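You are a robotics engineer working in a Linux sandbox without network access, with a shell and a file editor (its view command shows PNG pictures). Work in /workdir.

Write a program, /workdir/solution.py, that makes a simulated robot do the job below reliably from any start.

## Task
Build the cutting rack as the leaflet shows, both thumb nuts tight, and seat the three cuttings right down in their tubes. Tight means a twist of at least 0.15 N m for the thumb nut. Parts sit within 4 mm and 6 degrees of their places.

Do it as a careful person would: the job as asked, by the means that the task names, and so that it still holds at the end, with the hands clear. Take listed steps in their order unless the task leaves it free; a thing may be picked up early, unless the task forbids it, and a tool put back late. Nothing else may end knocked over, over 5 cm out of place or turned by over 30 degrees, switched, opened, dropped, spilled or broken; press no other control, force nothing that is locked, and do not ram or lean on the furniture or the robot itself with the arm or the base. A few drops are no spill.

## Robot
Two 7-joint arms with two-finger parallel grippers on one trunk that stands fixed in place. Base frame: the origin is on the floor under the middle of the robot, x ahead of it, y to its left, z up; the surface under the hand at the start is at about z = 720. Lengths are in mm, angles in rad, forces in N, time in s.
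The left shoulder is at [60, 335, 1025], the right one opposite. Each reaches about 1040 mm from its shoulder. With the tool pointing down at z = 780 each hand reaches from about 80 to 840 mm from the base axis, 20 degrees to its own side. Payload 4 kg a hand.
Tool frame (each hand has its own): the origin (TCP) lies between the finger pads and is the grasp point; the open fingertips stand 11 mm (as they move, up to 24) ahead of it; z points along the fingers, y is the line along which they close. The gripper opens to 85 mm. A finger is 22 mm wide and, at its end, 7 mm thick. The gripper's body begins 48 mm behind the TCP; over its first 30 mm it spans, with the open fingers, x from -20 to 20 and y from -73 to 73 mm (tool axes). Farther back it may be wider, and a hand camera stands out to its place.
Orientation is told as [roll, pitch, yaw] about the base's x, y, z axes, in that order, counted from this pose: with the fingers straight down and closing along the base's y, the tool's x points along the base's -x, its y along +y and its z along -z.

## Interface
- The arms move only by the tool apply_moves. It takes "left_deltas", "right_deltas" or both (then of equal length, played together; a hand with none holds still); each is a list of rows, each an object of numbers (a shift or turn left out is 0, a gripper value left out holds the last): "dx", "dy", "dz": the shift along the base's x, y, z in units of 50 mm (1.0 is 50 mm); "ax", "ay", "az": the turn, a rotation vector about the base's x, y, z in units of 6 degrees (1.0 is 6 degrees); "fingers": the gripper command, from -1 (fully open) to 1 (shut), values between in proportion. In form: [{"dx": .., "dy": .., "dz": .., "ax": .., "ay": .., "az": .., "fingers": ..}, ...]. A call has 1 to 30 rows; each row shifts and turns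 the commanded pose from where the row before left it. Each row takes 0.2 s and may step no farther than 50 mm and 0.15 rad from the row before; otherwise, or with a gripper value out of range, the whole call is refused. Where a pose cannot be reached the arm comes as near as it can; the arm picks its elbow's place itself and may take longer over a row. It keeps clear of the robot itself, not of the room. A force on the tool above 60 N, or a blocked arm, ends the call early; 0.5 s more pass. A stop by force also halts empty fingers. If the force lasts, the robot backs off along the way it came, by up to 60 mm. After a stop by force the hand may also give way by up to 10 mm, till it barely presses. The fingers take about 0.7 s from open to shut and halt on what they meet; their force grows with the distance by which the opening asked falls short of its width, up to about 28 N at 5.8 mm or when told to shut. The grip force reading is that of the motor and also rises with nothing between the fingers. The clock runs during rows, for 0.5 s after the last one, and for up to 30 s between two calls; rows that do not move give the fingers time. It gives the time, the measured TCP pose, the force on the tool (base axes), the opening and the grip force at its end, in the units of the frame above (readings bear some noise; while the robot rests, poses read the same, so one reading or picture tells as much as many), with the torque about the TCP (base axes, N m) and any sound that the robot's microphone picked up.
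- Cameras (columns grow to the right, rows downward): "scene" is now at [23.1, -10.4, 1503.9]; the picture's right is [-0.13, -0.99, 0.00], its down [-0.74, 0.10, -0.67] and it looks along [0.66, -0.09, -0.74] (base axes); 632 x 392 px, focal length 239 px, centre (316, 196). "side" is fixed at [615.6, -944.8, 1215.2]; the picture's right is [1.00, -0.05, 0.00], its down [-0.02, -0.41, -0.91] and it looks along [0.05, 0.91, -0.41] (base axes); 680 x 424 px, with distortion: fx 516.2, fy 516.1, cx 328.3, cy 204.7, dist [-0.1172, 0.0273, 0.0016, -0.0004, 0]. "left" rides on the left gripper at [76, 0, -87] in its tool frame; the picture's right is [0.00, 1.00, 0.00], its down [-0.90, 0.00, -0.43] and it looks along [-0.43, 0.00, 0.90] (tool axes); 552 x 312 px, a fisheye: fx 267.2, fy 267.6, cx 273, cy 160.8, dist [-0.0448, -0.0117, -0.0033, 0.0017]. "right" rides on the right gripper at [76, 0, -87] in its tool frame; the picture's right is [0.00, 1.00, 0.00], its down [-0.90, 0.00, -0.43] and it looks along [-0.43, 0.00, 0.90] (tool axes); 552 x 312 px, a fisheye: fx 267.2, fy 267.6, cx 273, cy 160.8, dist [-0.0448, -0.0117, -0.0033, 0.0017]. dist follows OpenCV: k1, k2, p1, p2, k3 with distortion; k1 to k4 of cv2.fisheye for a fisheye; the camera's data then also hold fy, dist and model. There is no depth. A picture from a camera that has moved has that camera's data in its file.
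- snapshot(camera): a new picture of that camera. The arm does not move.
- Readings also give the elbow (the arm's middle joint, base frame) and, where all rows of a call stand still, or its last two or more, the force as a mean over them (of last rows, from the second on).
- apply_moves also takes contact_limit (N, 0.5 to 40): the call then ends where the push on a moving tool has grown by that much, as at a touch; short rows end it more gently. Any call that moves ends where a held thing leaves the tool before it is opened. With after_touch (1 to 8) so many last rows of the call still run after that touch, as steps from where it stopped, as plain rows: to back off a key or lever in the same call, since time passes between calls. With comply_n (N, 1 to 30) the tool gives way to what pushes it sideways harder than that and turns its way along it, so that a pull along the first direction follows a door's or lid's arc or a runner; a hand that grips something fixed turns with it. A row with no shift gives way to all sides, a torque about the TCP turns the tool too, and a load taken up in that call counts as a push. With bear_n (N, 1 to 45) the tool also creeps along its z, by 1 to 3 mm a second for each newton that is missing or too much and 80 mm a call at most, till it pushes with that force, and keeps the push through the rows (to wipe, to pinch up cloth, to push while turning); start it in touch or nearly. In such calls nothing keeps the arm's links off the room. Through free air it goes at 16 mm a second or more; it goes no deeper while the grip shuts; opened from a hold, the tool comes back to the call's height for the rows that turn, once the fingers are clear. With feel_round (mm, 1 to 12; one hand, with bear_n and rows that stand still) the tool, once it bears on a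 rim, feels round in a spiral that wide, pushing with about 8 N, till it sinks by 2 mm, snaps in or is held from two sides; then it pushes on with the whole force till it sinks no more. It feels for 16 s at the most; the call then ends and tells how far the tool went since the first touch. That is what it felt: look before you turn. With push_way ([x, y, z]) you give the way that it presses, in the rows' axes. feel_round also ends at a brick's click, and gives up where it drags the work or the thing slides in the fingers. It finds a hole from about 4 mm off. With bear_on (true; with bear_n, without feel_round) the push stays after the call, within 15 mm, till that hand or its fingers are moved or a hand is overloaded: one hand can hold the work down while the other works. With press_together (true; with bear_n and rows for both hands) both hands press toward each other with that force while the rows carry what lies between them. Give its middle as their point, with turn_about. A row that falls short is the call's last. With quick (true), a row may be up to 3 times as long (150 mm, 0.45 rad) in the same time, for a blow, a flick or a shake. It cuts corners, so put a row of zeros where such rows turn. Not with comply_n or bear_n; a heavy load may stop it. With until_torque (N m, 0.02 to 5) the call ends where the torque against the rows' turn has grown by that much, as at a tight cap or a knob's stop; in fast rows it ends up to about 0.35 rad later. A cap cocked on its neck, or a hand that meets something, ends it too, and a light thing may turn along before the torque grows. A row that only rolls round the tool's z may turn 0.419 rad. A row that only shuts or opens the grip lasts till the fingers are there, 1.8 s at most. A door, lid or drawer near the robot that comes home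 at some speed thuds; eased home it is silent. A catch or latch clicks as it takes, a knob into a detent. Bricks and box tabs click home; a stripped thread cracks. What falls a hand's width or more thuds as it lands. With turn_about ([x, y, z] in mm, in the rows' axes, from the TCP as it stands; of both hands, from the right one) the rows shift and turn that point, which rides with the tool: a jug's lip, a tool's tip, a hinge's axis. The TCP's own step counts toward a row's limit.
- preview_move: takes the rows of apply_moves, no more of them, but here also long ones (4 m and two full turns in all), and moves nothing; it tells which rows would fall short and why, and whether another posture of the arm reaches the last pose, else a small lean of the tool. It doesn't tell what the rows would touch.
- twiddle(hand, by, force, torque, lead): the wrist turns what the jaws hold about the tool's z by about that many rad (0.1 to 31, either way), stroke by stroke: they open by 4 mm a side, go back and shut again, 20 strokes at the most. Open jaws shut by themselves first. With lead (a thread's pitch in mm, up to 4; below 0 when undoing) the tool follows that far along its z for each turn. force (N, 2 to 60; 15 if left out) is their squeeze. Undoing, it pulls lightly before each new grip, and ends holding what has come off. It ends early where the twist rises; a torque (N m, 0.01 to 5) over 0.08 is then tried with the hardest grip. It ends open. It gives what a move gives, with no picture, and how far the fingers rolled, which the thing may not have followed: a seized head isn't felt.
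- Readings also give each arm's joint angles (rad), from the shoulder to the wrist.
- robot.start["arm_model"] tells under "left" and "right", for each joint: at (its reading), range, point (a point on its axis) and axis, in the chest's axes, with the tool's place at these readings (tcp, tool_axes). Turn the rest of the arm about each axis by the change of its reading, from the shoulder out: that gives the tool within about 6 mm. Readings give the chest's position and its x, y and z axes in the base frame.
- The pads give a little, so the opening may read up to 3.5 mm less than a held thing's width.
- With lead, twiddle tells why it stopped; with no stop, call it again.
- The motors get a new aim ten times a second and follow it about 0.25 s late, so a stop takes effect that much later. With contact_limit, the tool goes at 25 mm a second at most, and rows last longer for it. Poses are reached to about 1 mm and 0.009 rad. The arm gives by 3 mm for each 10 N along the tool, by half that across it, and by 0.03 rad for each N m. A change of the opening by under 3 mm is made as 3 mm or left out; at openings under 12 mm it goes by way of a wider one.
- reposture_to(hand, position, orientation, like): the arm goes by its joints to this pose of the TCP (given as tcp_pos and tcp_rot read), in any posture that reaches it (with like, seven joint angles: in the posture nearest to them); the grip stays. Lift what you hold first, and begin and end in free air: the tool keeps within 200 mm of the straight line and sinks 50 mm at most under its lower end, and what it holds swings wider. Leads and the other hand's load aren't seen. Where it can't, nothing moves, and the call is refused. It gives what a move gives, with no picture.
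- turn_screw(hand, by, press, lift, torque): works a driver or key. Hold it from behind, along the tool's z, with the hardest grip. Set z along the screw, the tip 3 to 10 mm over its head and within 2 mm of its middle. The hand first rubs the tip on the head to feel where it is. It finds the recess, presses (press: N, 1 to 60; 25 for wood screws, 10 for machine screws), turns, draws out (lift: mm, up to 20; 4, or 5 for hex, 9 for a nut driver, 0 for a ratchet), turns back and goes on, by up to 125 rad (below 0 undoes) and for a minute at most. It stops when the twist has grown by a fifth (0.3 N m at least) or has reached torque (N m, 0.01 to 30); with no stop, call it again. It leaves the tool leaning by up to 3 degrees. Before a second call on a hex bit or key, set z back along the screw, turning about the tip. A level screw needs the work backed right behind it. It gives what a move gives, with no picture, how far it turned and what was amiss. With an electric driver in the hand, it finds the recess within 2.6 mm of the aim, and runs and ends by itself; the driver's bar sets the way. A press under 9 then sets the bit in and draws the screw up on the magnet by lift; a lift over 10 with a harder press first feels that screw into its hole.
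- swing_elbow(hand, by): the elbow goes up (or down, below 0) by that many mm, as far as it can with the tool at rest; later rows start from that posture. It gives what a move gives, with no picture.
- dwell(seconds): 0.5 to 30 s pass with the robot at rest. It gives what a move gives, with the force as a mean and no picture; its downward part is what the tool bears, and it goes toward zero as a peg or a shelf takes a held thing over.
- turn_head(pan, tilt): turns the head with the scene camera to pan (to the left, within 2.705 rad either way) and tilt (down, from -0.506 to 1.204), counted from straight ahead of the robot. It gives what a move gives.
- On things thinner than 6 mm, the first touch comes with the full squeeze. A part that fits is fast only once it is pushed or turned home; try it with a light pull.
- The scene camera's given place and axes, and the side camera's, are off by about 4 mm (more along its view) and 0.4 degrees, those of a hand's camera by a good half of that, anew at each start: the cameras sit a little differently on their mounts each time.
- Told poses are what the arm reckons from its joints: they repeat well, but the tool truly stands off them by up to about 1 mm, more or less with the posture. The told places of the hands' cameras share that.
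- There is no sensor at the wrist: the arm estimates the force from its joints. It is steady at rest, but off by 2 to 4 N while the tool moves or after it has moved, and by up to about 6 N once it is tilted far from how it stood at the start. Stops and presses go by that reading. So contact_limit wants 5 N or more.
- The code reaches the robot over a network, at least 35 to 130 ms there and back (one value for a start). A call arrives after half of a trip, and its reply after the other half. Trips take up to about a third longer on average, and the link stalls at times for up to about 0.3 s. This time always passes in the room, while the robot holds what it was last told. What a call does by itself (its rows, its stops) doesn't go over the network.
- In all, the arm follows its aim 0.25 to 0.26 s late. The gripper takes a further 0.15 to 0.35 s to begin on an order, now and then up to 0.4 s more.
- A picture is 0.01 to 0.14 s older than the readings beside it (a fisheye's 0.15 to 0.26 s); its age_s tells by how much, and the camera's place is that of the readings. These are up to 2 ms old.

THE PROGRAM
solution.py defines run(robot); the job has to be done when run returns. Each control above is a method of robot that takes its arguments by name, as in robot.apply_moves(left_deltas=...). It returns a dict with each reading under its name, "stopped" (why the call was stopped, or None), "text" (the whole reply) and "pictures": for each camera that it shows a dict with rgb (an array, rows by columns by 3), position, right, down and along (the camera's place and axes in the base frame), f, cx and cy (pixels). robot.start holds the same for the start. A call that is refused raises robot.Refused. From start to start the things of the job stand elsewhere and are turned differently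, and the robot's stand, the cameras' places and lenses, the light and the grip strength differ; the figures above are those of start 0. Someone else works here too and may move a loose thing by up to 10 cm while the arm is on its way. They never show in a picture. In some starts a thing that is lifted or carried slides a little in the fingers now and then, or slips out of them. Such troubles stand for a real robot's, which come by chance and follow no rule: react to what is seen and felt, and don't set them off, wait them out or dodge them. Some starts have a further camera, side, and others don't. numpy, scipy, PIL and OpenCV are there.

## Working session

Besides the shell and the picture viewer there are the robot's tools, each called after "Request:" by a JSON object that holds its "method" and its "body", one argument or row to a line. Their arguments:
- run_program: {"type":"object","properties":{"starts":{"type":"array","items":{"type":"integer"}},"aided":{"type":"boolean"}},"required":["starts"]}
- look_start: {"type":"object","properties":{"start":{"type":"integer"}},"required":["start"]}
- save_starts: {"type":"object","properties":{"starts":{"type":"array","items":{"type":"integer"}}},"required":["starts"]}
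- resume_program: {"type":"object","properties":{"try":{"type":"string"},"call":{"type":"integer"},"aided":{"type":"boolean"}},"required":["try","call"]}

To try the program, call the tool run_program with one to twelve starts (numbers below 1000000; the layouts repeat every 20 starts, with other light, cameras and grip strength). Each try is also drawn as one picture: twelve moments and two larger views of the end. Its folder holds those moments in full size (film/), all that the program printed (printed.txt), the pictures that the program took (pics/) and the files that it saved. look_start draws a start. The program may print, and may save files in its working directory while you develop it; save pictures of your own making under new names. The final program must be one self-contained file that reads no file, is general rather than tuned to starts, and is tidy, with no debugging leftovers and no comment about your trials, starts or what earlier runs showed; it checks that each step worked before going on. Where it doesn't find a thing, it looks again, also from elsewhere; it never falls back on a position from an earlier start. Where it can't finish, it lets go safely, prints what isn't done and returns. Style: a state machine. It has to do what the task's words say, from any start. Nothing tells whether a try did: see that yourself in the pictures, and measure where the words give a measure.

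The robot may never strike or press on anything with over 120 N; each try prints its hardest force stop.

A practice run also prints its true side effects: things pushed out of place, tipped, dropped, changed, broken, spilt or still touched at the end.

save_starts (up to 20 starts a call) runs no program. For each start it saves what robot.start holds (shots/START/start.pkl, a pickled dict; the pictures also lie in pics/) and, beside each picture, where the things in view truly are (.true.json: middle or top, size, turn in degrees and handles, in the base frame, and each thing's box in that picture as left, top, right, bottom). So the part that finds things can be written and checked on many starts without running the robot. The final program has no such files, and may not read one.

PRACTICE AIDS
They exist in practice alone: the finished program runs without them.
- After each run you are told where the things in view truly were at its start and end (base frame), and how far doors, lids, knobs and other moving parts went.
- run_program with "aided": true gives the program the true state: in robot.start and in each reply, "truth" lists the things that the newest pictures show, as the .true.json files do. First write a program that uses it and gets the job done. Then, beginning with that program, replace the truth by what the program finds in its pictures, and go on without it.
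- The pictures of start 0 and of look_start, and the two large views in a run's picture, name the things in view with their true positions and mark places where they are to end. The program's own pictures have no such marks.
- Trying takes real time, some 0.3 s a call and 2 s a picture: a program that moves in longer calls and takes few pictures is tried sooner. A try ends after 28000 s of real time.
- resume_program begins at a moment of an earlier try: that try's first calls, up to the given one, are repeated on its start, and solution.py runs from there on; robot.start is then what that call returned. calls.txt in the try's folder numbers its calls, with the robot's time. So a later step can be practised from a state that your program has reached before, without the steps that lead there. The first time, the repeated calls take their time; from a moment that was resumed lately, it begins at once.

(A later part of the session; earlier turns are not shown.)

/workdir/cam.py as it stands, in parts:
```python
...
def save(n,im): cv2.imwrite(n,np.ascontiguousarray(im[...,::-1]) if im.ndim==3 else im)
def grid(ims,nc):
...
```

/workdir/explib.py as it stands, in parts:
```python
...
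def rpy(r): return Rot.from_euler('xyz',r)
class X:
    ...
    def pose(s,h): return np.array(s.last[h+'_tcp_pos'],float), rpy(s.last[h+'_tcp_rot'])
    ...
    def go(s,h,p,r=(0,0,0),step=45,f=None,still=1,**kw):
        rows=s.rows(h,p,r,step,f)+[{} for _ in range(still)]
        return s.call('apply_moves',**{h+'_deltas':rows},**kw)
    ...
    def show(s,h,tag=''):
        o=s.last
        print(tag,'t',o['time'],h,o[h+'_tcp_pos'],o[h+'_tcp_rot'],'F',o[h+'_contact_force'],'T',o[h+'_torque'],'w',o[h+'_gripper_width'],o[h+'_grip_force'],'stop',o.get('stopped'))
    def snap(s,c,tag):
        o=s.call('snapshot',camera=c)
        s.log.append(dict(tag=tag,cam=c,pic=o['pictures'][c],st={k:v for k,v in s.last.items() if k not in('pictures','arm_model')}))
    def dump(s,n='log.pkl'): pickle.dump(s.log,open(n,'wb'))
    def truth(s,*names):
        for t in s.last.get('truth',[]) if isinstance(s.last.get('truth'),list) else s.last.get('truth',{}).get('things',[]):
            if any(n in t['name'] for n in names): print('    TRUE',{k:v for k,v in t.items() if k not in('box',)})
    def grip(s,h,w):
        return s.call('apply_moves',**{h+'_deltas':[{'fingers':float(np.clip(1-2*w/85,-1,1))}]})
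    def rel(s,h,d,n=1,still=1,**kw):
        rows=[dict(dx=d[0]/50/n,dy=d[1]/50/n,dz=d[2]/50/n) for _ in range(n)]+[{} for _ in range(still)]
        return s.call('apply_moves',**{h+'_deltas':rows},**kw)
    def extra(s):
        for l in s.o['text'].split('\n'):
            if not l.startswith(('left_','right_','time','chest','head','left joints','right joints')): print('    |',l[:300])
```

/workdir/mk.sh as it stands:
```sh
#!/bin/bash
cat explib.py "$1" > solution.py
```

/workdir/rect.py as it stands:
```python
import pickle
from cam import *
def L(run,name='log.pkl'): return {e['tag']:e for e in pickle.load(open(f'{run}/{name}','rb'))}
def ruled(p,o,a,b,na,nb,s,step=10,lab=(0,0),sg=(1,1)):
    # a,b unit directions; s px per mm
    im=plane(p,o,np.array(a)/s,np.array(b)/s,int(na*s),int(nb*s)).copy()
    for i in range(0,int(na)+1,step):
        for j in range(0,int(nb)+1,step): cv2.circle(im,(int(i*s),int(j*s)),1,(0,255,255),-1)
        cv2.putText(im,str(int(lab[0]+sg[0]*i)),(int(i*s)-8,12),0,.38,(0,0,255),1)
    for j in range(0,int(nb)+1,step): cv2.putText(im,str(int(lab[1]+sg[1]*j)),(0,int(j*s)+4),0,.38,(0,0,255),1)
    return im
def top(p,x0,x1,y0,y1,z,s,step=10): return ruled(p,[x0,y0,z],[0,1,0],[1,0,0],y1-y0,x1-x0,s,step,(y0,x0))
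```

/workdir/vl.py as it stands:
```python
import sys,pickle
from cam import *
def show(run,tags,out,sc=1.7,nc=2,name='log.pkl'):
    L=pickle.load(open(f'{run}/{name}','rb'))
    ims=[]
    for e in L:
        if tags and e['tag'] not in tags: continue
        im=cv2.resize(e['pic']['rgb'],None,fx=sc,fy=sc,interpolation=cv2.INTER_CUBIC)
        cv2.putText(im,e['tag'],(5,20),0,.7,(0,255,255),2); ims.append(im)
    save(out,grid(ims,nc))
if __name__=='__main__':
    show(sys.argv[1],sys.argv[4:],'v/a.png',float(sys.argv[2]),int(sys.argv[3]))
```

Request:
{"method": "run_program", "body": {
  "starts": [0],
  "aided": true
}}

```text
start 0: the program ran to its end; ended at 42 s after 46 calls; force stops 0; side effects: cuttings cheek1 is still touched; picture: runs/004_start0/film.png
truly, at the start (base frame, mm): rack upright middle [703.0, 235.0, 777.0], turned -90.0 degrees; rack upright middle [703.0, 160.0, 777.0], turned -90.0 degrees; tube rail middle [848.0, -75.0, 749.0], turned -90.0 degrees; rooting tube middle [698.0, -290.0, 778.0], turned -90.0 degrees; rooting tube middle [698.0, -359.0, 778.0], turned -90.0 degrees; rooting tube middle [698.0, -428.0, 778.0], turned -90.0 degrees; ivy cutting middle [612.0, -363.0, 779.0], turned -90.0 degrees; nerve plant cutting middle [613.0, -432.0, 775.0], turned -90.0 degrees; peperomia cutting middle [615.0, -296.0, 780.0], turned -90.0 degrees; thumb nut middle [608.0, 235.0, 739.0], turned -90.0 degrees; thumb nut middle [608.0, 160.0, 739.0], turned -90.0 degrees; cutting rack base middle [718.0, -75.0, 742.0], turned -90.0 degrees; cutting rack board middle [728.0, -75.0, 749.0], turned -90.0 degrees
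truly, at the end (base frame, mm): rack upright middle [703.0, 235.0, 777.0], turned -90.0 degrees; rack upright middle [718.0, -166.0, 784.0], turned -90.0 degrees; tube rail middle [848.0, -75.0, 749.0], turned -90.0 degrees; rooting tube middle [698.0, -290.0, 778.0], turned -90.0 degrees; rooting tube middle [698.0, -359.0, 778.0], turned -90.0 degrees; rooting tube middle [698.0, -428.0, 778.0], turned -90.0 degrees; ivy cutting middle [612.0, -363.0, 779.0], turned -90.0 degrees; nerve plant cutting middle [613.0, -432.0, 775.0], turned -90.0 degrees; peperomia cutting middle [615.0, -296.0, 780.0], turned -90.0 degrees; thumb nut middle [608.0, 235.0, 739.0], turned -90.0 degrees; thumb nut middle [608.0, 160.0, 739.0], turned -90.0 degrees; cutting rack board middle [728.0, -75.0, 749.0], turned -90.0 degrees; cutting rack base middle [718.0, -76.0, 742.0], turned -90.0 degrees; cutting rack leaflet middle [1149.0, -45.0, 853.0], turned -89.0 degrees
.0, 91.0], 'yaw': -90.0, 'tilt': 0, 'foot_top_z': [772.0, 863.0]}
 t 21.8 left [711.8, -165.1, 875.6] [-0.002, -0.551, 0.003] F [-1.1, -0.7, 0.2] T [0.25, 0.23, -0.07] w 14.0 27.5 stop None
    TRUE {'name': 'rack upright', 'centre': [703.0, 235.0, 777.0], 'size': [14.0, 64.0, 91.0], 'yaw': -90.0, 'tilt': 0, 'foot_top_z': [732.0, 823.0]}
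    TRUE {'name': 'rack upright', 'centre': [718.0, -166.0, 858.0], 'size': [14.0, 64.0, 91.0], 'yaw': -90.0, 'tilt': 0, 'foot_top_z': [813.0, 904.0]}
 t 29.5 left [711.8, -164.5, 820.4] [-0.003, -0.551, -0.003] F [-1.5, -0.9, -1.6] T [0.23, -0.2, -0.03] w 14.0 27.7 stop None
    TRUE {'name': 'rack upright', 'centre': [703.0, 235.0, 777.0], 'size': [14.0, 64.0, 91.0], 'yaw': -90.0, 'tilt': 0, 'foot_top_z': [732.0, 823.0]}
    TRUE {'name': 'rack upright', 'centre': [718.0, -166.0, 804.0], 'size': [14.0, 64.0, 91.0], 'yaw': -90.0, 'tilt': 0, 'foot_top_z': [758.0, 849.0]}
down t 30.9 left [711.7, -164.8, 819.0] [-0.003, -0.551, -0.003] F [-0.1, -0.1, -0.6] T [0.13, 0.1, -0.07] w 14.0 28.1 stop None
down t 32.1 left [711.8, -164.7, 816.9] [-0.003, -0.551, -0.003] F [-2.2, -0.4, -1.1] T [0.17, -0.13, -0.02] w 14.0 28.0 stop None
down t 33.4 left [711.9, -165.1, 814.7] [-0.003, -0.551, -0.003] F [-1.3, -0.6, -0.3] T [0.19, 0.15, 0.0] w 14.0 28.0 stop None
down t 34.6 left [712.1, -164.7, 813.0] [-0.003, -0.551, -0.001] F [-1.2, -1.1, 0.1] T [0.37, 0.19, 0.22] w 14.0 27.6 stop None
down t 35.8 left [712.0, -164.7, 812.8] [-0.003, -0.553, -0.001] F [-1.8, -0.4, 2.3] T [0.38, 0.19, 0.22] w 14.0 28.2 stop None
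down t 37.0 left [711.9, -164.7, 812.7] [-0.004, -0.555, -0.002] F [-2.5, -0.4, 3.5] T [0.43, 0.18, 0.26] w 14.0 27.8 stop None
down t 38.3 left [711.9, -164.7, 812.5] [-0.004, -0.555, -0.002] F [-3.4, 0.4, 5.5] T [0.45, 0.2, 0.26] w 14.0 27.6 stop None
down t 39.5 left [712.2, -164.6, 805.0] [-0.003, -0.55, -0.004] F [0.1, -0.5, -0.8] T [0.11, 0.33, 0.17] w 14.0 27.5 stop None
down t 40.7 left [712.3, -164.4, 802.8] [-0.004, -0.552, -0.003] F [0.0, -0.2, -0.5] T [0.07, 0.32, 0.17] w 14.0 27.7 stop None
down t 41.9 left [712.1, -164.6, 800.9] [-0.004, -0.552, -0.003] F [-0.9, -0.6, 0.2] T [0.04, 0.37, 0.29] w 14.0 28.3 stop None
    TRUE {'name': 'rack upright', 'centre': [703.0, 235.0, 777.0], 'size': [14.0, 64.0, 91.0], 'yaw': -90.0, 'tilt': 0, 'foot_top_z': [732.0, 823.0]}
    TRUE {'name': 'rack upright', 'centre': [718.0, -166.0, 784.0], 'size': [14.0, 64.0, 91.0], 'yaw': -90.0, 'tilt': 0, 'foot_top_z': [738.0, 829.0]}
```

```bash
cd /workdir; head -32 runs/004_start0/printed.txt; python3 vl.py runs/004_start0 1.6 2 a0 w24 w0 a2 a4 r6 a7 a8; python3 -c "
from rect import *
D=L('runs/004_start0')
save('v/b.png',grid([ruled(D['s6']['pic'],[670,-173,915],[1,0,0],[0,0,-1],100,120,7,10,(670,915),(1,-1)),ruled(D['r6']['pic'],[670,-173,915],[1,0,0],[0,0,-1],100,120,7,10,(670,915),(1,-1))],2))
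"
```

```text
 t 3.6 left [659.2, 159.4, 870.3] [-0.005, -0.546, 0.005] F [-1.7, -1.3, -0.2] T [0.27, -0.09, 0.33] w 85.2 0.2 stop None
w60 t 5.2 left [659.1, 160.3, 870.5] [-0.006, -0.548, 0.007] F [-1.2, -1.0, -0.2] T [0.2, -0.05, 0.24] w 60.4 0.1 stop None
w40 t 6.5 left [659.1, 160.2, 870.4] [-0.006, -0.548, 0.007] F [-1.2, -0.8, -0.1] T [0.18, -0.05, 0.23] w 40.4 0.1 stop None
w24 t 7.9 left [659.1, 160.3, 870.4] [-0.006, -0.548, 0.007] F [-1.1, -0.8, -0.1] T [0.18, -0.02, 0.23] w 24.4 0.0 stop None
w14 t 9.2 left [659.1, 160.2, 870.4] [-0.006, -0.548, 0.007] F [-0.9, -1.0, -0.1] T [0.21, 0.0, 0.25] w 14.4 0.0 stop None
w0 t 10.6 left [659.1, 160.3, 870.4] [-0.006, -0.548, 0.007] F [-1.0, -0.9, 0.0] T [0.19, -0.01, 0.24] w 0.0 20.4 stop None
w40 t 12.3 left [659.1, 160.2, 870.4] [-0.006, -0.548, 0.007] F [-1.2, -1.1, 0.2] T [0.21, -0.02, 0.25] w 40.0 0.0 stop None
 t 13.7 left [680.7, 159.7, 830.0] [0.005, -0.55, -0.009] F [-0.3, 0.0, -0.7] T [0.15, 0.08, -0.01] w 40.0 0.0 stop None
 t 14.8 left [696.8, 160.5, 794.5] [0.005, -0.55, 0.002] F [-0.1, -1.0, -0.1] T [0.23, 0.21, 0.27] w 40.0 0.1 stop None
    TRUE {'name': 'rack upright', 'centre': [703.0, 235.0, 777.0], 'size': [14.0, 64.0, 91.0], 'yaw': -90.0, 'tilt': 0, 'foot_top_z': [732.0, 823.0]}
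    TRUE {'name': 'rack upright', 'centre': [703.0, 160.0, 777.0], 'size': [14.0, 64.0, 91.0], 'yaw': -90.0, 'tilt': 0, 'foot_top_z': [732.0, 823.0]}
grip t 16.4 left [696.5, 160.4, 794.4] [0.005, -0.55, 0.0] F [-0.5, -0.9, 0.0] T [0.23, 0.17, 0.28] w 14.0 27.2 stop None
    TRUE {'name': 'rack upright', 'centre': [703.0, 235.0, 777.0], 'size': [14.0, 64.0, 91.0], 'yaw': -90.0, 'tilt': 0, 'foot_top_z': [732.0, 823.0]}
    TRUE {'name': 'rack upright', 'centre': [703.0, 159.0, 778.0], 'size': [14.0, 64.0, 91.0], 'yaw': -90.0, 'tilt': 1, 'foot_top_z': [732.0, 823.0]}
lift t 18.0 left [696.7, 160.7, 834.5] [0.005, -0.55, 0.002] F [-0.6, -1.2, -1.8] T [0.37, 0.2, 0.13] w 14.0 27.8 stop None
    TRUE {'name': 'rack upright', 'centre': [703.0, 235.0, 777.0], 'size': [14.0, 64.0, 91.0], 'yaw': -90.0, 'tilt': 0, 'foot_top_z': [732.0, 823.0]}
    TRUE {'name': 'rack upright', 'centre': [703.0, 159.0, 817.0], 'size': [14.0, 64.0, 91.0], 'yaw': -90.0, 'tilt': 0, 'foot_top_z': [772.0, 863.0]}
 t 21.8 left [711.8, -165.1, 875.6] [-0.002, -0.551, 0.003] F [-1.1, -0.7, 0.2] T [0.25, 0.23, -0.07] w 14.0 27.5 stop None
    TRUE {'name': 'rack upright', 'centre': [703.0, 235.0, 777.0], 'size': [14.0, 64.0, 91.0], 'yaw': -90.0, 'tilt': 0, 'foot_top_z': [732.0, 823.0]}
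    TRUE {'name': 'rack upright', 'centre': [718.0, -166.0, 858.0], 'size': [14.0, 64.0, 91.0], 'yaw': -90.0, 'tilt': 0, 'foot_top_z': [813.0, 904.0]}
 t 29.5 left [711.8, -164.5, 820.4] [-0.003, -0.551, -0.003] F [-1.5, -0.9, -1.6] T [0.23, -0.2, -0.03] w 14.0 27.7 stop None
    TRUE {'name': 'rack upright', 'centre': [703.0, 235.0, 777.0], 'size': [14.0, 64.0, 91.0], 'yaw': -90.0, 'tilt': 0, 'foot_top_z': [732.0, 823.0]}
    TRUE {'name': 'rack upright', 'centre': [718.0, -166.0, 804.0], 'size': [14.0, 64.0, 91.0], 'yaw': -90.0, 'tilt': 0, 'foot_top_z': [758.0, 849.0]}
down t 30.9 left [711.7, -164.8, 819.0] [-0.003, -0.551, -0.003] F [-0.1, -0.1, -0.6] T [0.13, 0.1, -0.07] w 14.0 28.1 stop None
down t 32.1 left [711.8, -164.7, 816.9] [-0.003, -0.551, -0.003] F [-2.2, -0.4, -1.1] T [0.17, -0.13, -0.02] w 14.0 28.0 stop None
down t 33.4 left [711.9, -165.1, 814.7] [-0.003, -0.551, -0.003] F [-1.3, -0.6, -0.3] T [0.19, 0.15, 0.0] w 14.0 28.0 stop None
down t 34.6 left [712.1, -164.7, 813.0] [-0.003, -0.551, -0.001] F [-1.2, -1.1, 0.1] T [0.37, 0.19, 0.22] w 14.0 27.6 stop None
down t 35.8 left [712.0, -164.7, 812.8] [-0.003, -0.553, -0.001] F [-1.8, -0.4, 2.3] T [0.38, 0.19, 0.22] w 14.0 28.2 stop None
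down t 37.0 left [711.9, -164.7, 812.7] [-0.004, -0.555, -0.002] F [-2.5, -0.4, 3.5] T [0.43, 0.18, 0.26] w 14.0 27.8 stop None
down t 38.3 left [711.9, -164.7, 812.5] [-0.004, -0.555, -0.002] F [-3.4, 0.4, 5.5] T [0.45, 0.2, 0.26] w 14.0 27.6 stop None
down t 39.5 left [712.2, -164.6, 805.0] [-0.003, -0.55, -0.004] F [0.1, -0.5, -0.8] T [0.11, 0.33, 0.17] w 14.0 27.5 stop None
down t 40.7 left [712.3, -164.4, 802.8] [-0.004, -0.552, -0.003] F [0.0, -0.2, -0.5] T [0.07, 0.32, 0.17] w 14.0 27.7 stop None
```

View /workdir/v/a.png

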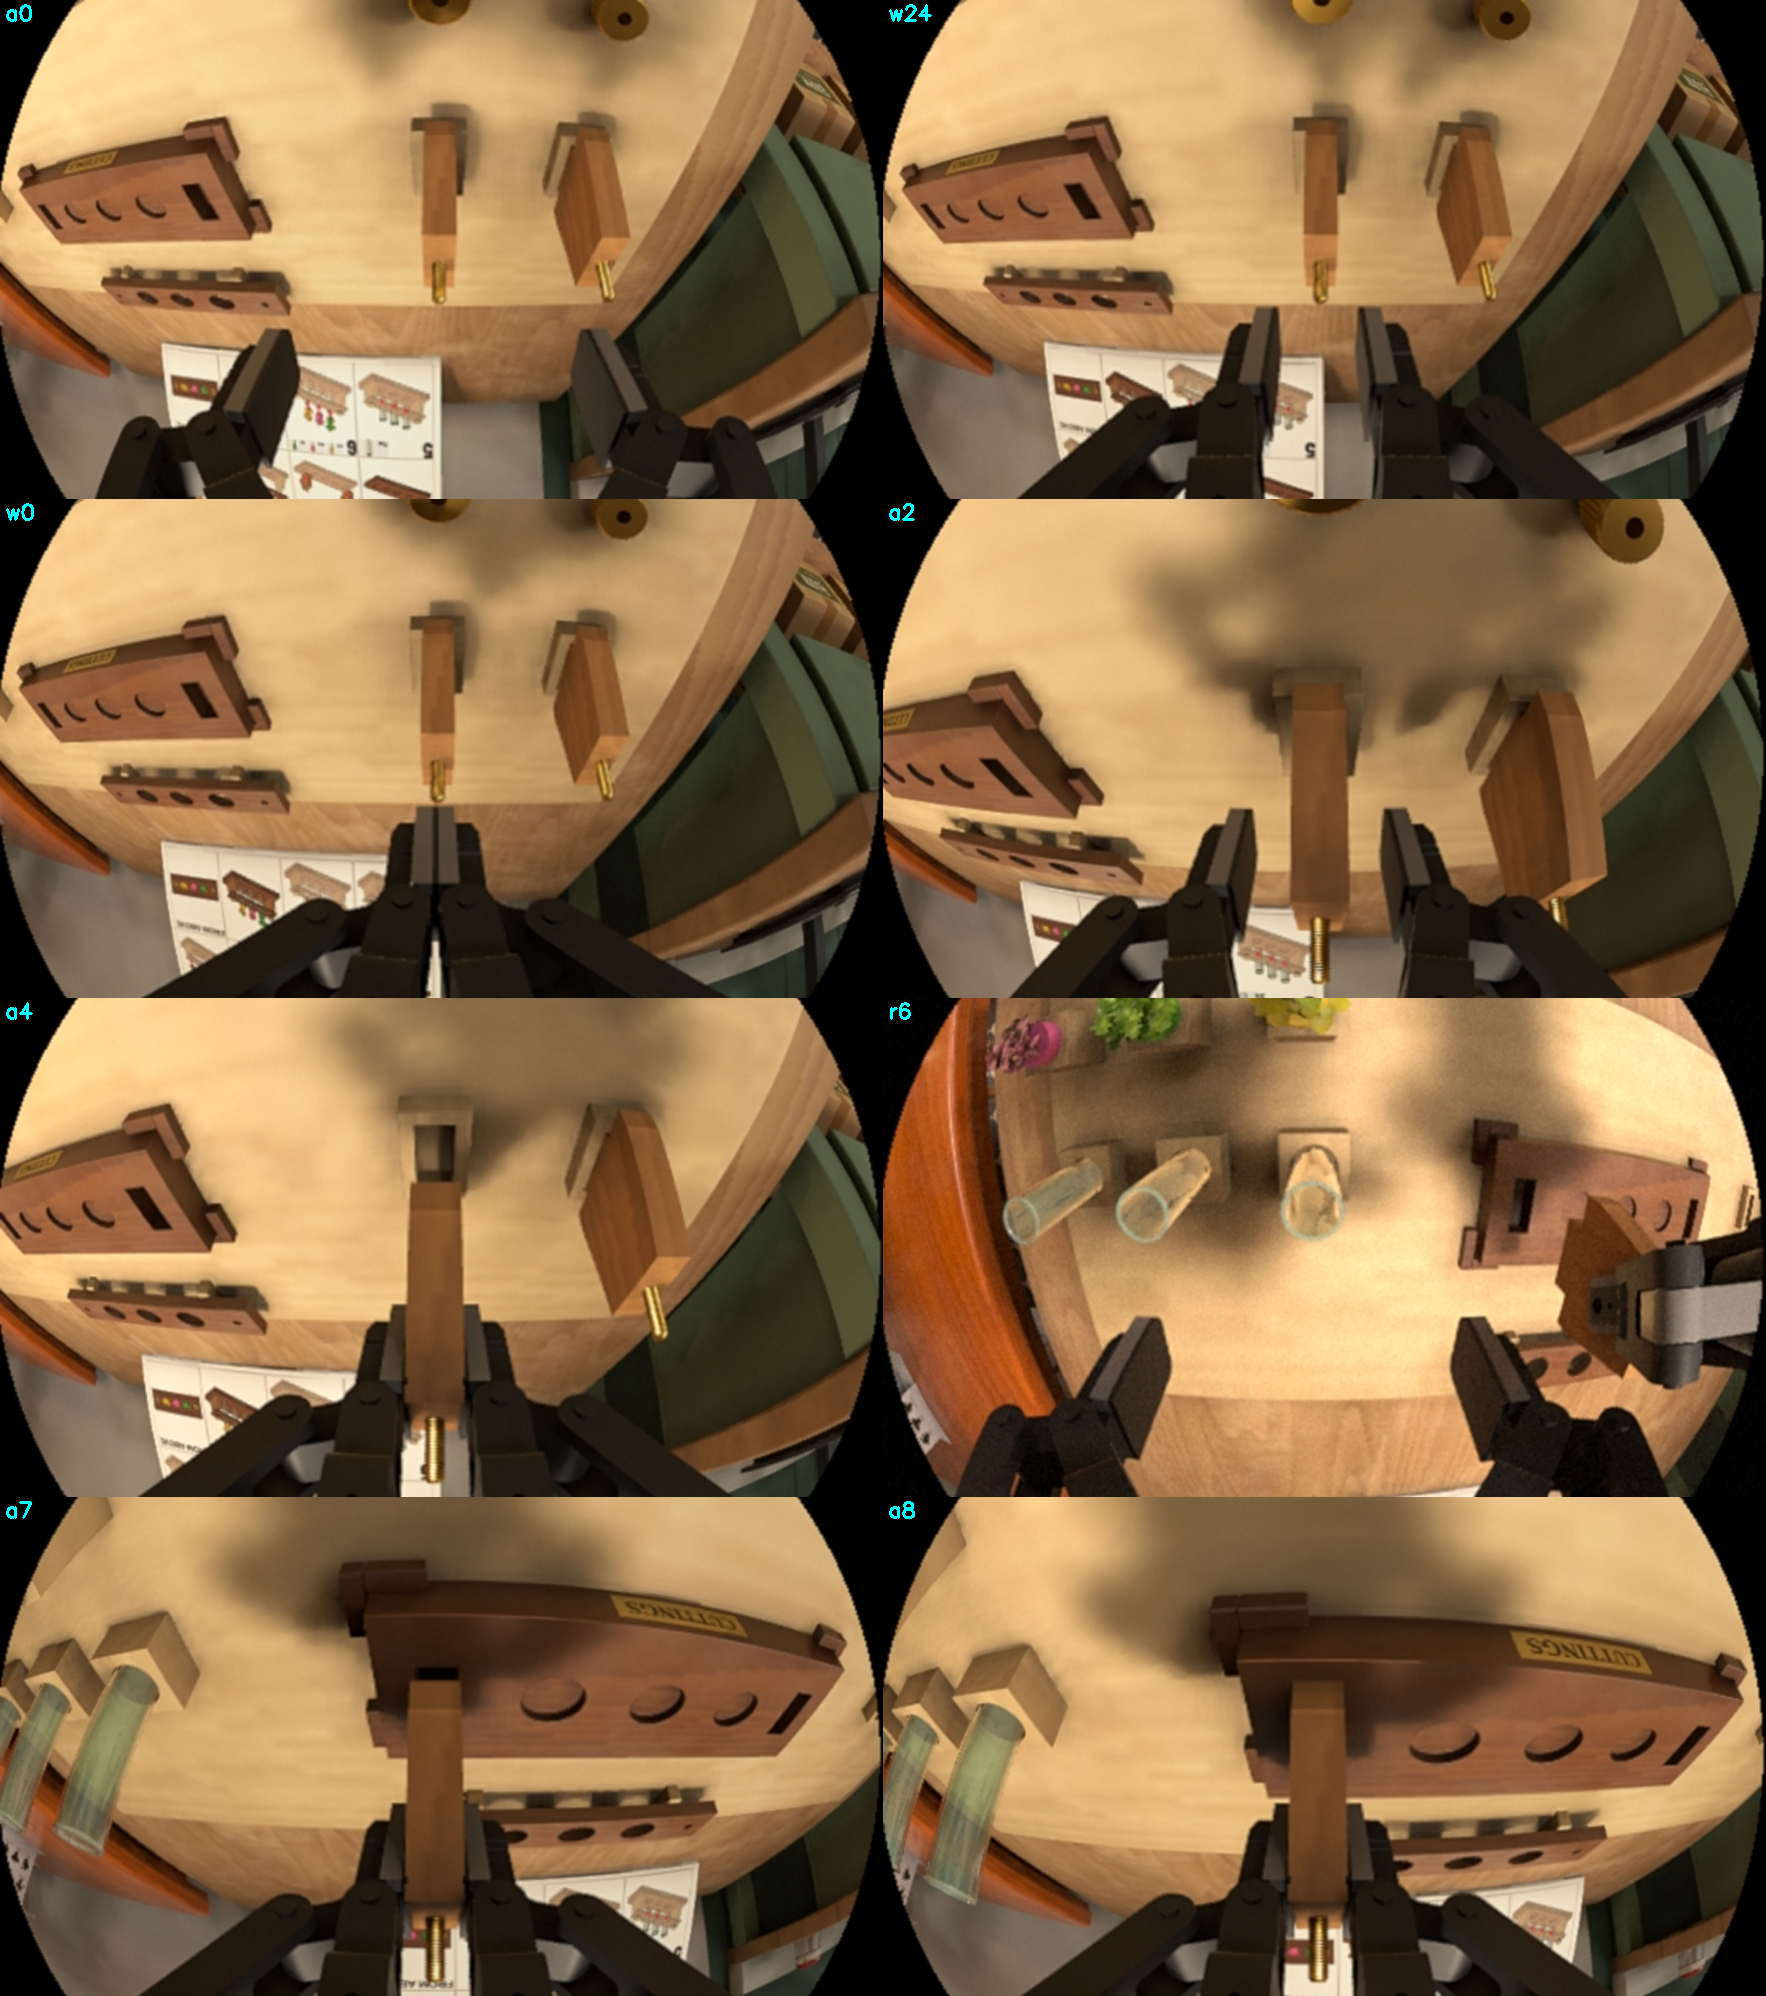

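View /workdir/v/b.png

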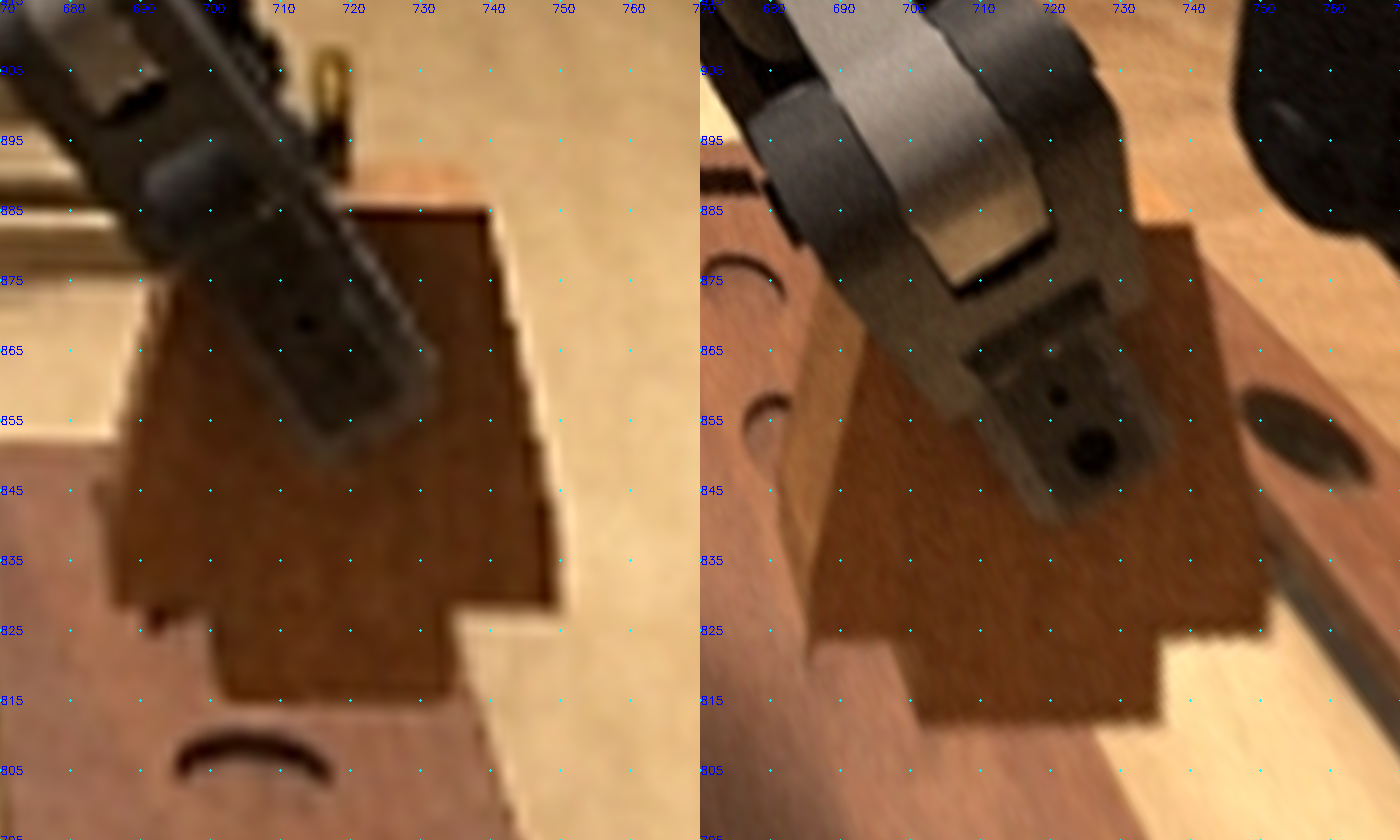

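```bash
cd /workdir; cat >> explib.py <<'EOF'
    def fine(s,h,p,r,tol=.35,n=3,**kw):
        s.go(h,p,r,**kw)
        for i in range(n):
            p0,r0=s.pose(h)
            if np.linalg.norm(p0-p)<tol and (rpy(r)*r0.inv()).magnitude()<.004: break
            s.go(h,p,r)
def E(pitch=0,roll=0,yaw=0):
    return (Rot.from_euler('x',roll)*Rot.from_euler('y',pitch)*Rot.from_euler('z',yaw)).as_euler('xyz')
EOF
cat > e3.py <<'EOF'
def run(robot):
    x=X(robot); h='left'
    x.go('right',[500,-420,1000])
    r=(0,-.55,0)
    for y0,y1 in ((160,-165),(235,15)):
        x.go(h,[660,y0,870],r,f=0.)
        x.go(h,[680,y0,830],r)
        x.fine(h,[697,y0+.6,795],r)
        x.grip(h,0); x.show(h,'grip')
        x.rel(h,[0,0,60],3)
        x.go(h,[712,y1+.6,860],r)
        x.fine(h,[712,y1+.6,820],r); x.show(h)
        x.rel(h,[0,0,-30],15,0,contact_limit=8); x.show(h,'touch'); x.extra()
        x.rel(h,[0,0,0],1,2); x.show(h,'still')
        for i in range(8):
            x.rel(h,[0,0,-2],1,2); x.show(h,'down'); x.extra()
            if x.last[h+'_contact_force'][2]>25: break
        x.snap(h,f'in{y1}'); x.truth('upright','base')
        for i in range(8):
            x.rel(h,[0,0,3],1,2); x.show(h,'up'); x.extra()
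            if x.last[h+'_contact_force'][2]<3: break
        x.grip(h,40); x.show(h,'open')
        x.rel(h,[-40,0,70],3); x.snap(h,f'out{y1}'); x.truth('upright','base')
    x.go(h,[550,250,950])
    h='right'
    x.go(h,[700,-200,920],E(-.3,0,-1.5708),f=-.3)
    r=E(-.31,0,-1.5708)
    x.go(h,[820,-100,830],r); x.show(h); x.snap(h,'rail0')
    x.fine(h,[841.5,-100,780],r); x.show(h); x.snap(h,'rail1')
    x.rel(h,[0,0,-25],12,0,contact_limit=6); x.show(h,'touch'); x.extra(); x.snap(h,'rail2'); x.snap('side','srail2')
    x.rel(h,[0,0,0],1,2); x.show(h,'still')
    x.dump()
EOF
./mk.sh e3.py
```

```text
(no output)
```

Request:
{"method": "run_program", "body": {
  "starts": [0],
  "aided": true
}}

```text
start 0: the program ran to its end; ended at 101 s after 77 calls; force stops 0; side effects: cuttings board is still touched; picture: runs/005_start0/film.png
truly, at the start (base frame, mm): rack upright middle [703.0, 235.0, 777.0], turned -90.0 degrees; rack upright middle [703.0, 160.0, 777.0], turned -90.0 degrees; tube rail middle [848.0, -75.0, 749.0], turned -90.0 degrees; rooting tube middle [698.0, -290.0, 778.0], turned -90.0 degrees; rooting tube middle [698.0, -359.0, 778.0], turned -90.0 degrees; rooting tube middle [698.0, -428.0, 778.0], turned -90.0 degrees; ivy cutting middle [612.0, -363.0, 779.0], turned -90.0 degrees; nerve plant cutting middle [613.0, -432.0, 775.0], turned -90.0 degrees; peperomia cutting middle [615.0, -296.0, 780.0], turned -90.0 degrees; thumb nut middle [608.0, 235.0, 739.0], turned -90.0 degrees; thumb nut middle [608.0, 160.0, 739.0], turned -90.0 degrees; cutting rack base middle [718.0, -75.0, 742.0], turned -90.0 degrees; cutting rack board middle [728.0, -75.0, 749.0], turned -90.0 degrees
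truly, at the end (base frame, mm): rack upright middle [717.0, 14.0, 783.0], turned -90.0 degrees; rack upright middle [718.0, -166.0, 783.0], turned -90.0 degrees; tube rail middle [848.0, -75.0, 749.0], turned -90.0 degrees; rooting tube middle [698.0, -290.0, 778.0], turned -90.0 degrees; rooting tube middle [698.0, -359.0, 778.0], turned -90.0 degrees; rooting tube middle [698.0, -428.0, 778.0], turned -90.0 degrees; ivy cutting middle [612.0, -363.0, 779.0], turned -90.0 degrees; nerve plant cutting middle [613.0, -432.0, 775.0], turned -90.0 degrees; peperomia cutting middle [615.0, -296.0, 780.0], turned -90.0 degrees; thumb nut middle [608.0, 235.0, 739.0], turned -90.0 degrees; thumb nut middle [608.0, 160.0, 739.0], turned -90.0 degrees; cutting rack board middle [728.0, -75.0, 749.0], turned -90.0 degrees; cutting rack base middle [718.0, -76.0, 742.0], turned -90.0 degrees; cutting rack leaflet middle [1149.0, -45.0, 853.0], turned -89.0 degrees
90.0, 'tilt': 0, 'foot_top_z': [738.0, 829.0]}
    TRUE {'name': 'rack upright', 'centre': [719.0, -166.0, 783.0], 'size': [14.0, 64.0, 91.0], 'yaw': -90.0, 'tilt': 0, 'foot_top_z': [738.0, 829.0]}
    TRUE {'name': 'cutting rack base', 'centre': [719.0, -76.0, 742.0], 'size': [224.0, 80.0, 20.0], 'yaw': -90.0, 'tilt': 0, 'foot_top_z': [732.0, 752.0]}
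up t 74.8 left [712.7, 14.8, 801.2] [-0.009, -0.569, 0.007] F [-4.4, 1.5, 16.8] T [0.43, 0.12, 0.24] w 14.0 27.7 stop None
up t 76.1 left [712.8, 14.8, 801.2] [-0.009, -0.569, 0.007] F [-2.9, 0.7, 13.0] T [0.39, 0.03, 0.23] w 14.0 28.2 stop None
up t 77.3 left [712.9, 14.9, 801.3] [-0.009, -0.569, 0.007] F [-1.4, -0.1, 9.4] T [0.36, -0.05, 0.22] w 14.0 28.0 stop None
up t 78.5 left [712.9, 15.0, 801.4] [-0.009, -0.564, 0.005] F [-0.1, -0.3, 5.7] T [0.24, -0.12, 0.15] w 14.0 28.1 stop None
up t 79.8 left [712.3, 15.2, 801.6] [-0.011, -0.56, 0.007] F [1.3, -1.8, 3.7] T [0.29, 0.03, 0.18] w 14.0 27.6 stop None
up t 81.0 left [711.6, 15.7, 802.0] [-0.007, -0.553, 0.007] F [1.0, -1.5, 0.4] T [0.35, 0.17, 0.2] w 14.0 27.9 stop None
open t 82.4 left [711.7, 15.2, 802.9] [-0.007, -0.553, 0.007] F [-0.5, -0.5, 0.6] T [0.36, 0.26, 0.13] w 40.0 0.0 stop None
    TRUE {'name': 'rack upright', 'centre': [717.0, 14.0, 783.0], 'size': [14.0, 64.0, 91.0], 'yaw': -90.0, 'tilt': 0, 'foot_top_z': [738.0, 829.0]}
    TRUE {'name': 'rack upright', 'centre': [718.0, -166.0, 783.0], 'size': [14.0, 64.0, 91.0], 'yaw': -90.0, 'tilt': 0, 'foot_top_z': [738.0, 829.0]}
    TRUE {'name': 'cutting rack base', 'centre': [718.0, -76.0, 742.0], 'size': [224.0, 80.0, 20.0], 'yaw': -90.0, 'tilt': 0, 'foot_top_z': [732.0, 752.0]}
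 t 91.5 right [820.2, -99.9, 829.7] [0.314, -0.002, -1.578] F [0.9, -0.6, -0.3] T [0.16, 0.06, -0.11] w 55.2 0.1 stop None
 t 96.1 right [841.1, -99.2, 779.6] [0.312, -0.005, -1.576] F [0.0, -1.0, -0.3] T [0.24, -0.04, -0.08] w 55.2 0.0 stop None
touch t 99.5 right [841.1, -99.5, 761.0] [0.311, -0.005, -1.576] F [-0.2, -1.4, 0.7] T [0.16, 0.09, -0.02] w 55.2 0.2 stop stopped in row 12 (right hand): the force on the tool changed by as much as was asked; the commanded pose now lies on the row's line, as far along as the tool got
    | stopped in row 12 (right hand): the force on the tool changed by as much as was asked; the commanded pose now lies on the row's line, as far along as the tool got
still t 100.9 right [841.3, -99.4, 761.1] [0.311, -0.005, -1.576] F [0.2, -1.1, 0.0] T [0.16, 0.07, -0.03] w 55.2 0.3 stop None
```

```bash
cd /workdir; cat runs/005_start0/printed.txt | cut -c1-200; tail -3 runs/005_start0/calls.txt;  python3 vl.py runs/005_start0 1.5 2 out15 rail0 rail2 srail2
```

```text
grip t 7.9 left [697.0, 160.6, 795.2] [0.0, -0.55, -0.002] F [-0.6, -1.7, -0.8] T [0.33, 0.09, 0.12] w 14.0 27.5 stop None
 t 16.2 left [712.1, -164.4, 819.8] [0.0, -0.544, 0.007] F [-1.1, -0.1, -1.5] T [0.06, -0.02, -0.07] w 14.0 27.7 stop None
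touch t 19.6 left [712.7, -164.5, 801.7] [0.0, -0.552, 0.007] F [-0.1, 0.3, 0.8] T [0.21, 0.26, 0.08] w 14.0 28.2 stop stopped in row 14 (left hand): the force on the tool changed by as much as was as
    | stopped in row 14 (left hand): the force on the tool changed by as much as was asked; the commanded pose now lies on the row's line, as far along as the tool got
still t 20.8 left [712.7, -164.5, 801.7] [0.0, -0.552, 0.007] F [0.1, 0.2, 0.6] T [0.22, 0.27, 0.09] w 14.0 27.7 stop None
down t 22.0 left [712.4, -164.5, 801.7] [0.0, -0.552, 0.009] F [-0.5, 0.5, 2.9] T [0.29, 0.23, 0.12] w 14.0 27.5 stop None
down t 23.2 left [712.4, -164.6, 801.7] [0.0, -0.552, 0.009] F [-1.1, 1.3, 4.8] T [0.31, 0.27, 0.12] w 14.0 27.6 stop None
down t 24.6 left [712.6, -164.7, 801.6] [0.0, -0.552, 0.009] F [-1.9, 1.8, 6.8] T [0.36, 0.33, 0.11] w 14.0 28.1 stop None
down t 25.9 left [712.8, -164.8, 801.6] [0.0, -0.552, 0.007] F [-2.7, 2.5, 8.9] T [0.38, 0.37, 0.09] w 14.0 27.4 stop None
down t 27.1 left [712.9, -164.8, 801.6] [-0.002, -0.553, 0.009] F [-1.9, 2.2, 10.4] T [0.39, 0.38, 0.09] w 14.0 27.9 stop None
down t 28.3 left [713.1, -165.0, 801.5] [-0.002, -0.557, 0.009] F [-3.2, 3.1, 12.5] T [0.41, 0.35, 0.09] w 14.0 27.5 stop None
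down t 29.5 left [713.2, -165.0, 801.4] [-0.004, -0.559, 0.009] F [-3.5, 2.6, 14.2] T [0.44, 0.36, 0.11] w 14.0 27.8 stop None
down t 30.8 left [713.2, -165.0, 801.3] [-0.001, -0.56, 0.009] F [-5.1, 3.7, 16.3] T [0.45, 0.31, 0.09] w 14.0 27.5 stop None
    TRUE {'name': 'rack upright', 'centre': [703.0, 235.0, 777.0], 'size': [14.0, 64.0, 91.0], 'yaw': -90.0, 'tilt': 0, 'foot_top_z': [732.0, 823.0]}
    TRUE {'name': 'rack upright', 'centre': [719.0, -166.0, 783.0], 'size': [14.0, 64.0, 91.0], 'yaw': -90.0, 'tilt': 0, 'foot_top_z': [738.0, 829.0]}
    TRUE {'name': 'cutting rack base', 'centre': [718.0, -76.0, 742.0], 'size': [224.0, 80.0, 20.0], 'yaw': -90.0, 'tilt': 0, 'foot_top_z': [732.0, 752.0]}
up t 32.2 left [713.2, -165.1, 801.3] [-0.001, -0.56, 0.009] F [-3.8, 2.8, 13.3] T [0.4, 0.24, 0.1] w 14.0 27.8 stop None
up t 33.4 left [713.2, -165.1, 801.3] [-0.003, -0.56, 0.009] F [-2.6, 1.7, 10.0] T [0.36, 0.13, 0.1] w 14.0 27.9 stop None
up t 34.6 left [713.2, -165.1, 801.3] [-0.003, -0.56, 0.009] F [-1.1, 0.7, 7.1] T [0.3, 0.1, 0.1] w 14.0 27.6 stop None
up t 35.9 left [713.2, -165.0, 801.4] [-0.004, -0.558, 0.008] F [0.3, -0.4, 3.8] T [0.25, 0.05, 0.1] w 14.0 27.8 stop None
up t 37.1 left [712.7, -164.5, 801.6] [0.0, -0.553, 0.007] F [1.1, -0.3, 1.8] T [0.27, -0.06, 0.1] w 14.0 27.6 stop None
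open t 38.3 left [712.3, -164.5, 800.0] [0.002, -0.545, 0.007] F [-0.9, -1.4, 0.0] T [0.46, 0.02, 0.12] w 40.0 0.0 stop None
    TRUE {'name': 'rack upright', 'centre': [703.0, 235.0, 777.0], 'size': [14.0, 64.0, 91.0], 'yaw': -90.0, 'tilt': 0, 'foot_top_z': [732.0, 823.0]}
    TRUE {'name': 'rack upright', 'centre': [718.0, -166.0, 783.0], 'size': [14.0, 64.0, 91.0], 'yaw': -90.0, 'tilt': 0, 'foot_top_z': [738.0, 829.0]}
    TRUE {'name': 'cutting rack base', 'centre': [718.0, -76.0, 742.0], 'size': [224.0, 80.0, 20.0], 'yaw': -90.0, 'tilt': 0, 'foot_top_z': [732.0, 752.0]}
grip t 49.5 left [696.5, 235.1, 795.5] [0.0, -0.557, -0.005] F [-1.1, -0.4, -0.3] T [0.14, 0.04, 0.03] w 14.0 27.8 stop None
 t 58.4 left [711.6, 15.7, 820.9] [-0.007, -0.548, 0.005] F [-0.3, -0.8, -0.8] T [-0.04, 0.18, 0.07] w 14.0 27.7 stop None
touch t 61.8 left [711.8, 15.3, 801.5] [-0.007, -0.555, 0.007] F [-1.5, -0.8, 0.7] T [0.25, 0.11, 0.21] w 14.0 27.5 stop stopped in row 14 (left hand): the force on the tool changed by as much as was 
    | stopped in row 14 (left hand): the force on the tool changed by as much as was asked; the commanded pose now lies on the row's line, as far along as the tool got
still t 63.7 left [711.4, 15.4, 801.4] [-0.007, -0.557, 0.005] F [-0.4, -0.5, 1.4] T [0.27, 0.07, 0.21] w 14.0 28.1 stop None
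down t 65.0 left [711.4, 15.3, 801.4] [-0.005, -0.557, 0.005] F [-1.6, 0.0, 4.7] T [0.32, 0.14, 0.23] w 14.0 27.9 stop None
down t 66.2 left [711.5, 15.2, 801.4] [-0.005, -0.556, 0.007] F [-2.6, 0.8, 7.1] T [0.32, 0.17, 0.22] w 14.0 27.9 stop None
down t 67.4 left [711.7, 15.1, 801.3] [-0.005, -0.559, 0.007] F [-3.5, 1.0, 9.7] T [0.39, 0.24, 0.26] w 14.0 27.8 stop None
down t 68.6 left [711.8, 15.1, 801.3] [-0.005, -0.559, 0.007] F [-2.9, 1.2, 11.6] T [0.39, 0.27, 0.25] w 14.0 28.2 stop None
down t 69.8 left [712.0, 15.1, 801.2] [-0.007, -0.562, 0.007] F [-4.0, 1.2, 13.8] T [0.4, 0.26, 0.26] w 14.0 28.3 stop None
down t 71.1 left [712.2, 15.0, 801.2] [-0.007, -0.564, 0.009] F [-5.2, 2.0, 16.2] T [0.42, 0.23, 0.27] w 14.0 28.1 stop None
down t 72.3 left [712.4, 14.9, 801.3] [-0.007, -0.565, 0.009] F [-5.9, 2.1, 17.4] T [0.46, 0.21, 0.27] w 14.0 28.2 stop None
down t 73.5 left [712.6, 14.8, 801.2] [-0.007, -0.569, 0.007] F [-7.2, 2.8, 19.7] T [0.46, 0.18, 0.25] w 14.0 27.9 stop None
    TRUE {'name': 'rack upright', 'centre': [719.0, 14.0, 783.0], 'size': [14.0, 64.0, 91.0], 'yaw': -90.0, 'tilt': 0, 'foot_top_z': [738.0, 829.0]}
    TRUE {'name': 'rack upright', 'centre': [719.0, -166.0, 783.0], 'size': [14.0, 64.0, 91.0], 'yaw': -90.0, 'tilt': 0, 'foot_top_z': [738.0, 829.0]}
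    TRUE {'name': 'cutting rack base', 'centre': [719.0, -76.0, 742.0], 'size': [224.0, 80.0, 20.0], 'yaw': -90.0, 'tilt': 0, 'foot_top_z': [732.0, 752.0]}
up t 74.8 left [712.7, 14.8, 801.2] [-0.009, -0.569, 0.007] F [-4.4, 1.5, 16.8] T [0.43, 0.12, 0.24] w 14.0 27.7 stop None
up t 76.1 left [712.8, 14.8, 801.2] [-0.009, -0.569, 0.007] F [-2.9, 0.7, 13.0] T [0.39, 0.03, 0.23] w 14.0 28.2 stop None
up t 77.3 left [712.9, 14.9, 801.3] [-0.009, -0.569, 0.007] F [-1.4, -0.1, 9.4] T [0.36, -0.05, 0.22] w 14.0 28.0 stop None
up t 78.5 left [712.9, 15.0, 801.4] [-0.009, -0.564, 0.005] F [-0.1, -0.3, 5.7] T [0.24, -0.12, 0.15] w 14.0 28.1 stop None
up t 79.8 left [712.3, 15.2, 801.6] [-0.011, -0.56, 0.007] F [1.3, -1.8, 3.7] T [0.29, 0.03, 0.18] w 14.0 27.6 stop None
up t 81.0 left [711.6, 15.7, 802.0] [-0.007, -0.553, 0.007] F [1.0, -1.5, 0.4] T [0.35, 0.17, 0.2] w 14.0 27.9 stop None
open t 82.4 left [711.7, 15.2, 802.9] [-0.007, -0.553, 0.007] F [-0.5, -0.5, 0.6] T [0.36, 0.26, 0.13] w 40.0 0.0 stop None
    TRUE {'name': 'rack upright', 'centre': [717.0, 14.0, 783.0], 'size': [14.0, 64.0, 91.0], 'yaw': -90.0, 'tilt': 0, 'foot_top_z': [738.0, 829.0]}
    TRUE {'name': 'rack upright', 'centre': [718.0, -166.0, 783.0], 'size': [14.0, 64.0, 91.0], 'yaw': -90.0, 'tilt': 0, 'foot_top_z': [738.0, 829.0]}
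    TRUE {'name': 'cutting rack base', 'centre': [718.0, -76.0, 742.0], 'size': [224.0, 80.0, 20.0], 'yaw': -90.0, 'tilt': 0, 'foot_top_z': [732.0, 752.0]}
 t 91.5 right [820.2, -99.9, 829.7] [0.314, -0.002, -1.578] F [0.9, -0.6, -0.3] T [0.16, 0.06, -0.11] w 55.2 0.1 stop None
 t 96.1 right [841.1, -99.2, 779.6] [0.312, -0.005, -1.576] F [0.0, -1.0, -0.3] T [0.24, -0.04, -0.08] w 55.2 0.0 stop None
touch t 99.5 right [841.1, -99.5, 761.0] [0.311, -0.005, -1.576] F [-0.2, -1.4, 0.7] T [0.16, 0.09, -0.02] w 55.2 0.2 stop stopped in row 12 (right hand): the force on the tool changed by as much as w
    | stopped in row 12 (right hand): the force on the tool changed by as much as was asked; the commanded pose now lies on the row's line, as far along as the tool got
still t 100.9 right [841.3, -99.4, 761.1] [0.311, -0.005, -1.576] F [0.2, -1.1, 0.0] T [0.16, 0.07, -0.03] w 55.2 0.3 stop None
75 99.6 s snapshot
76 99.7 s snapshot
77 100.9 s apply_moves
```

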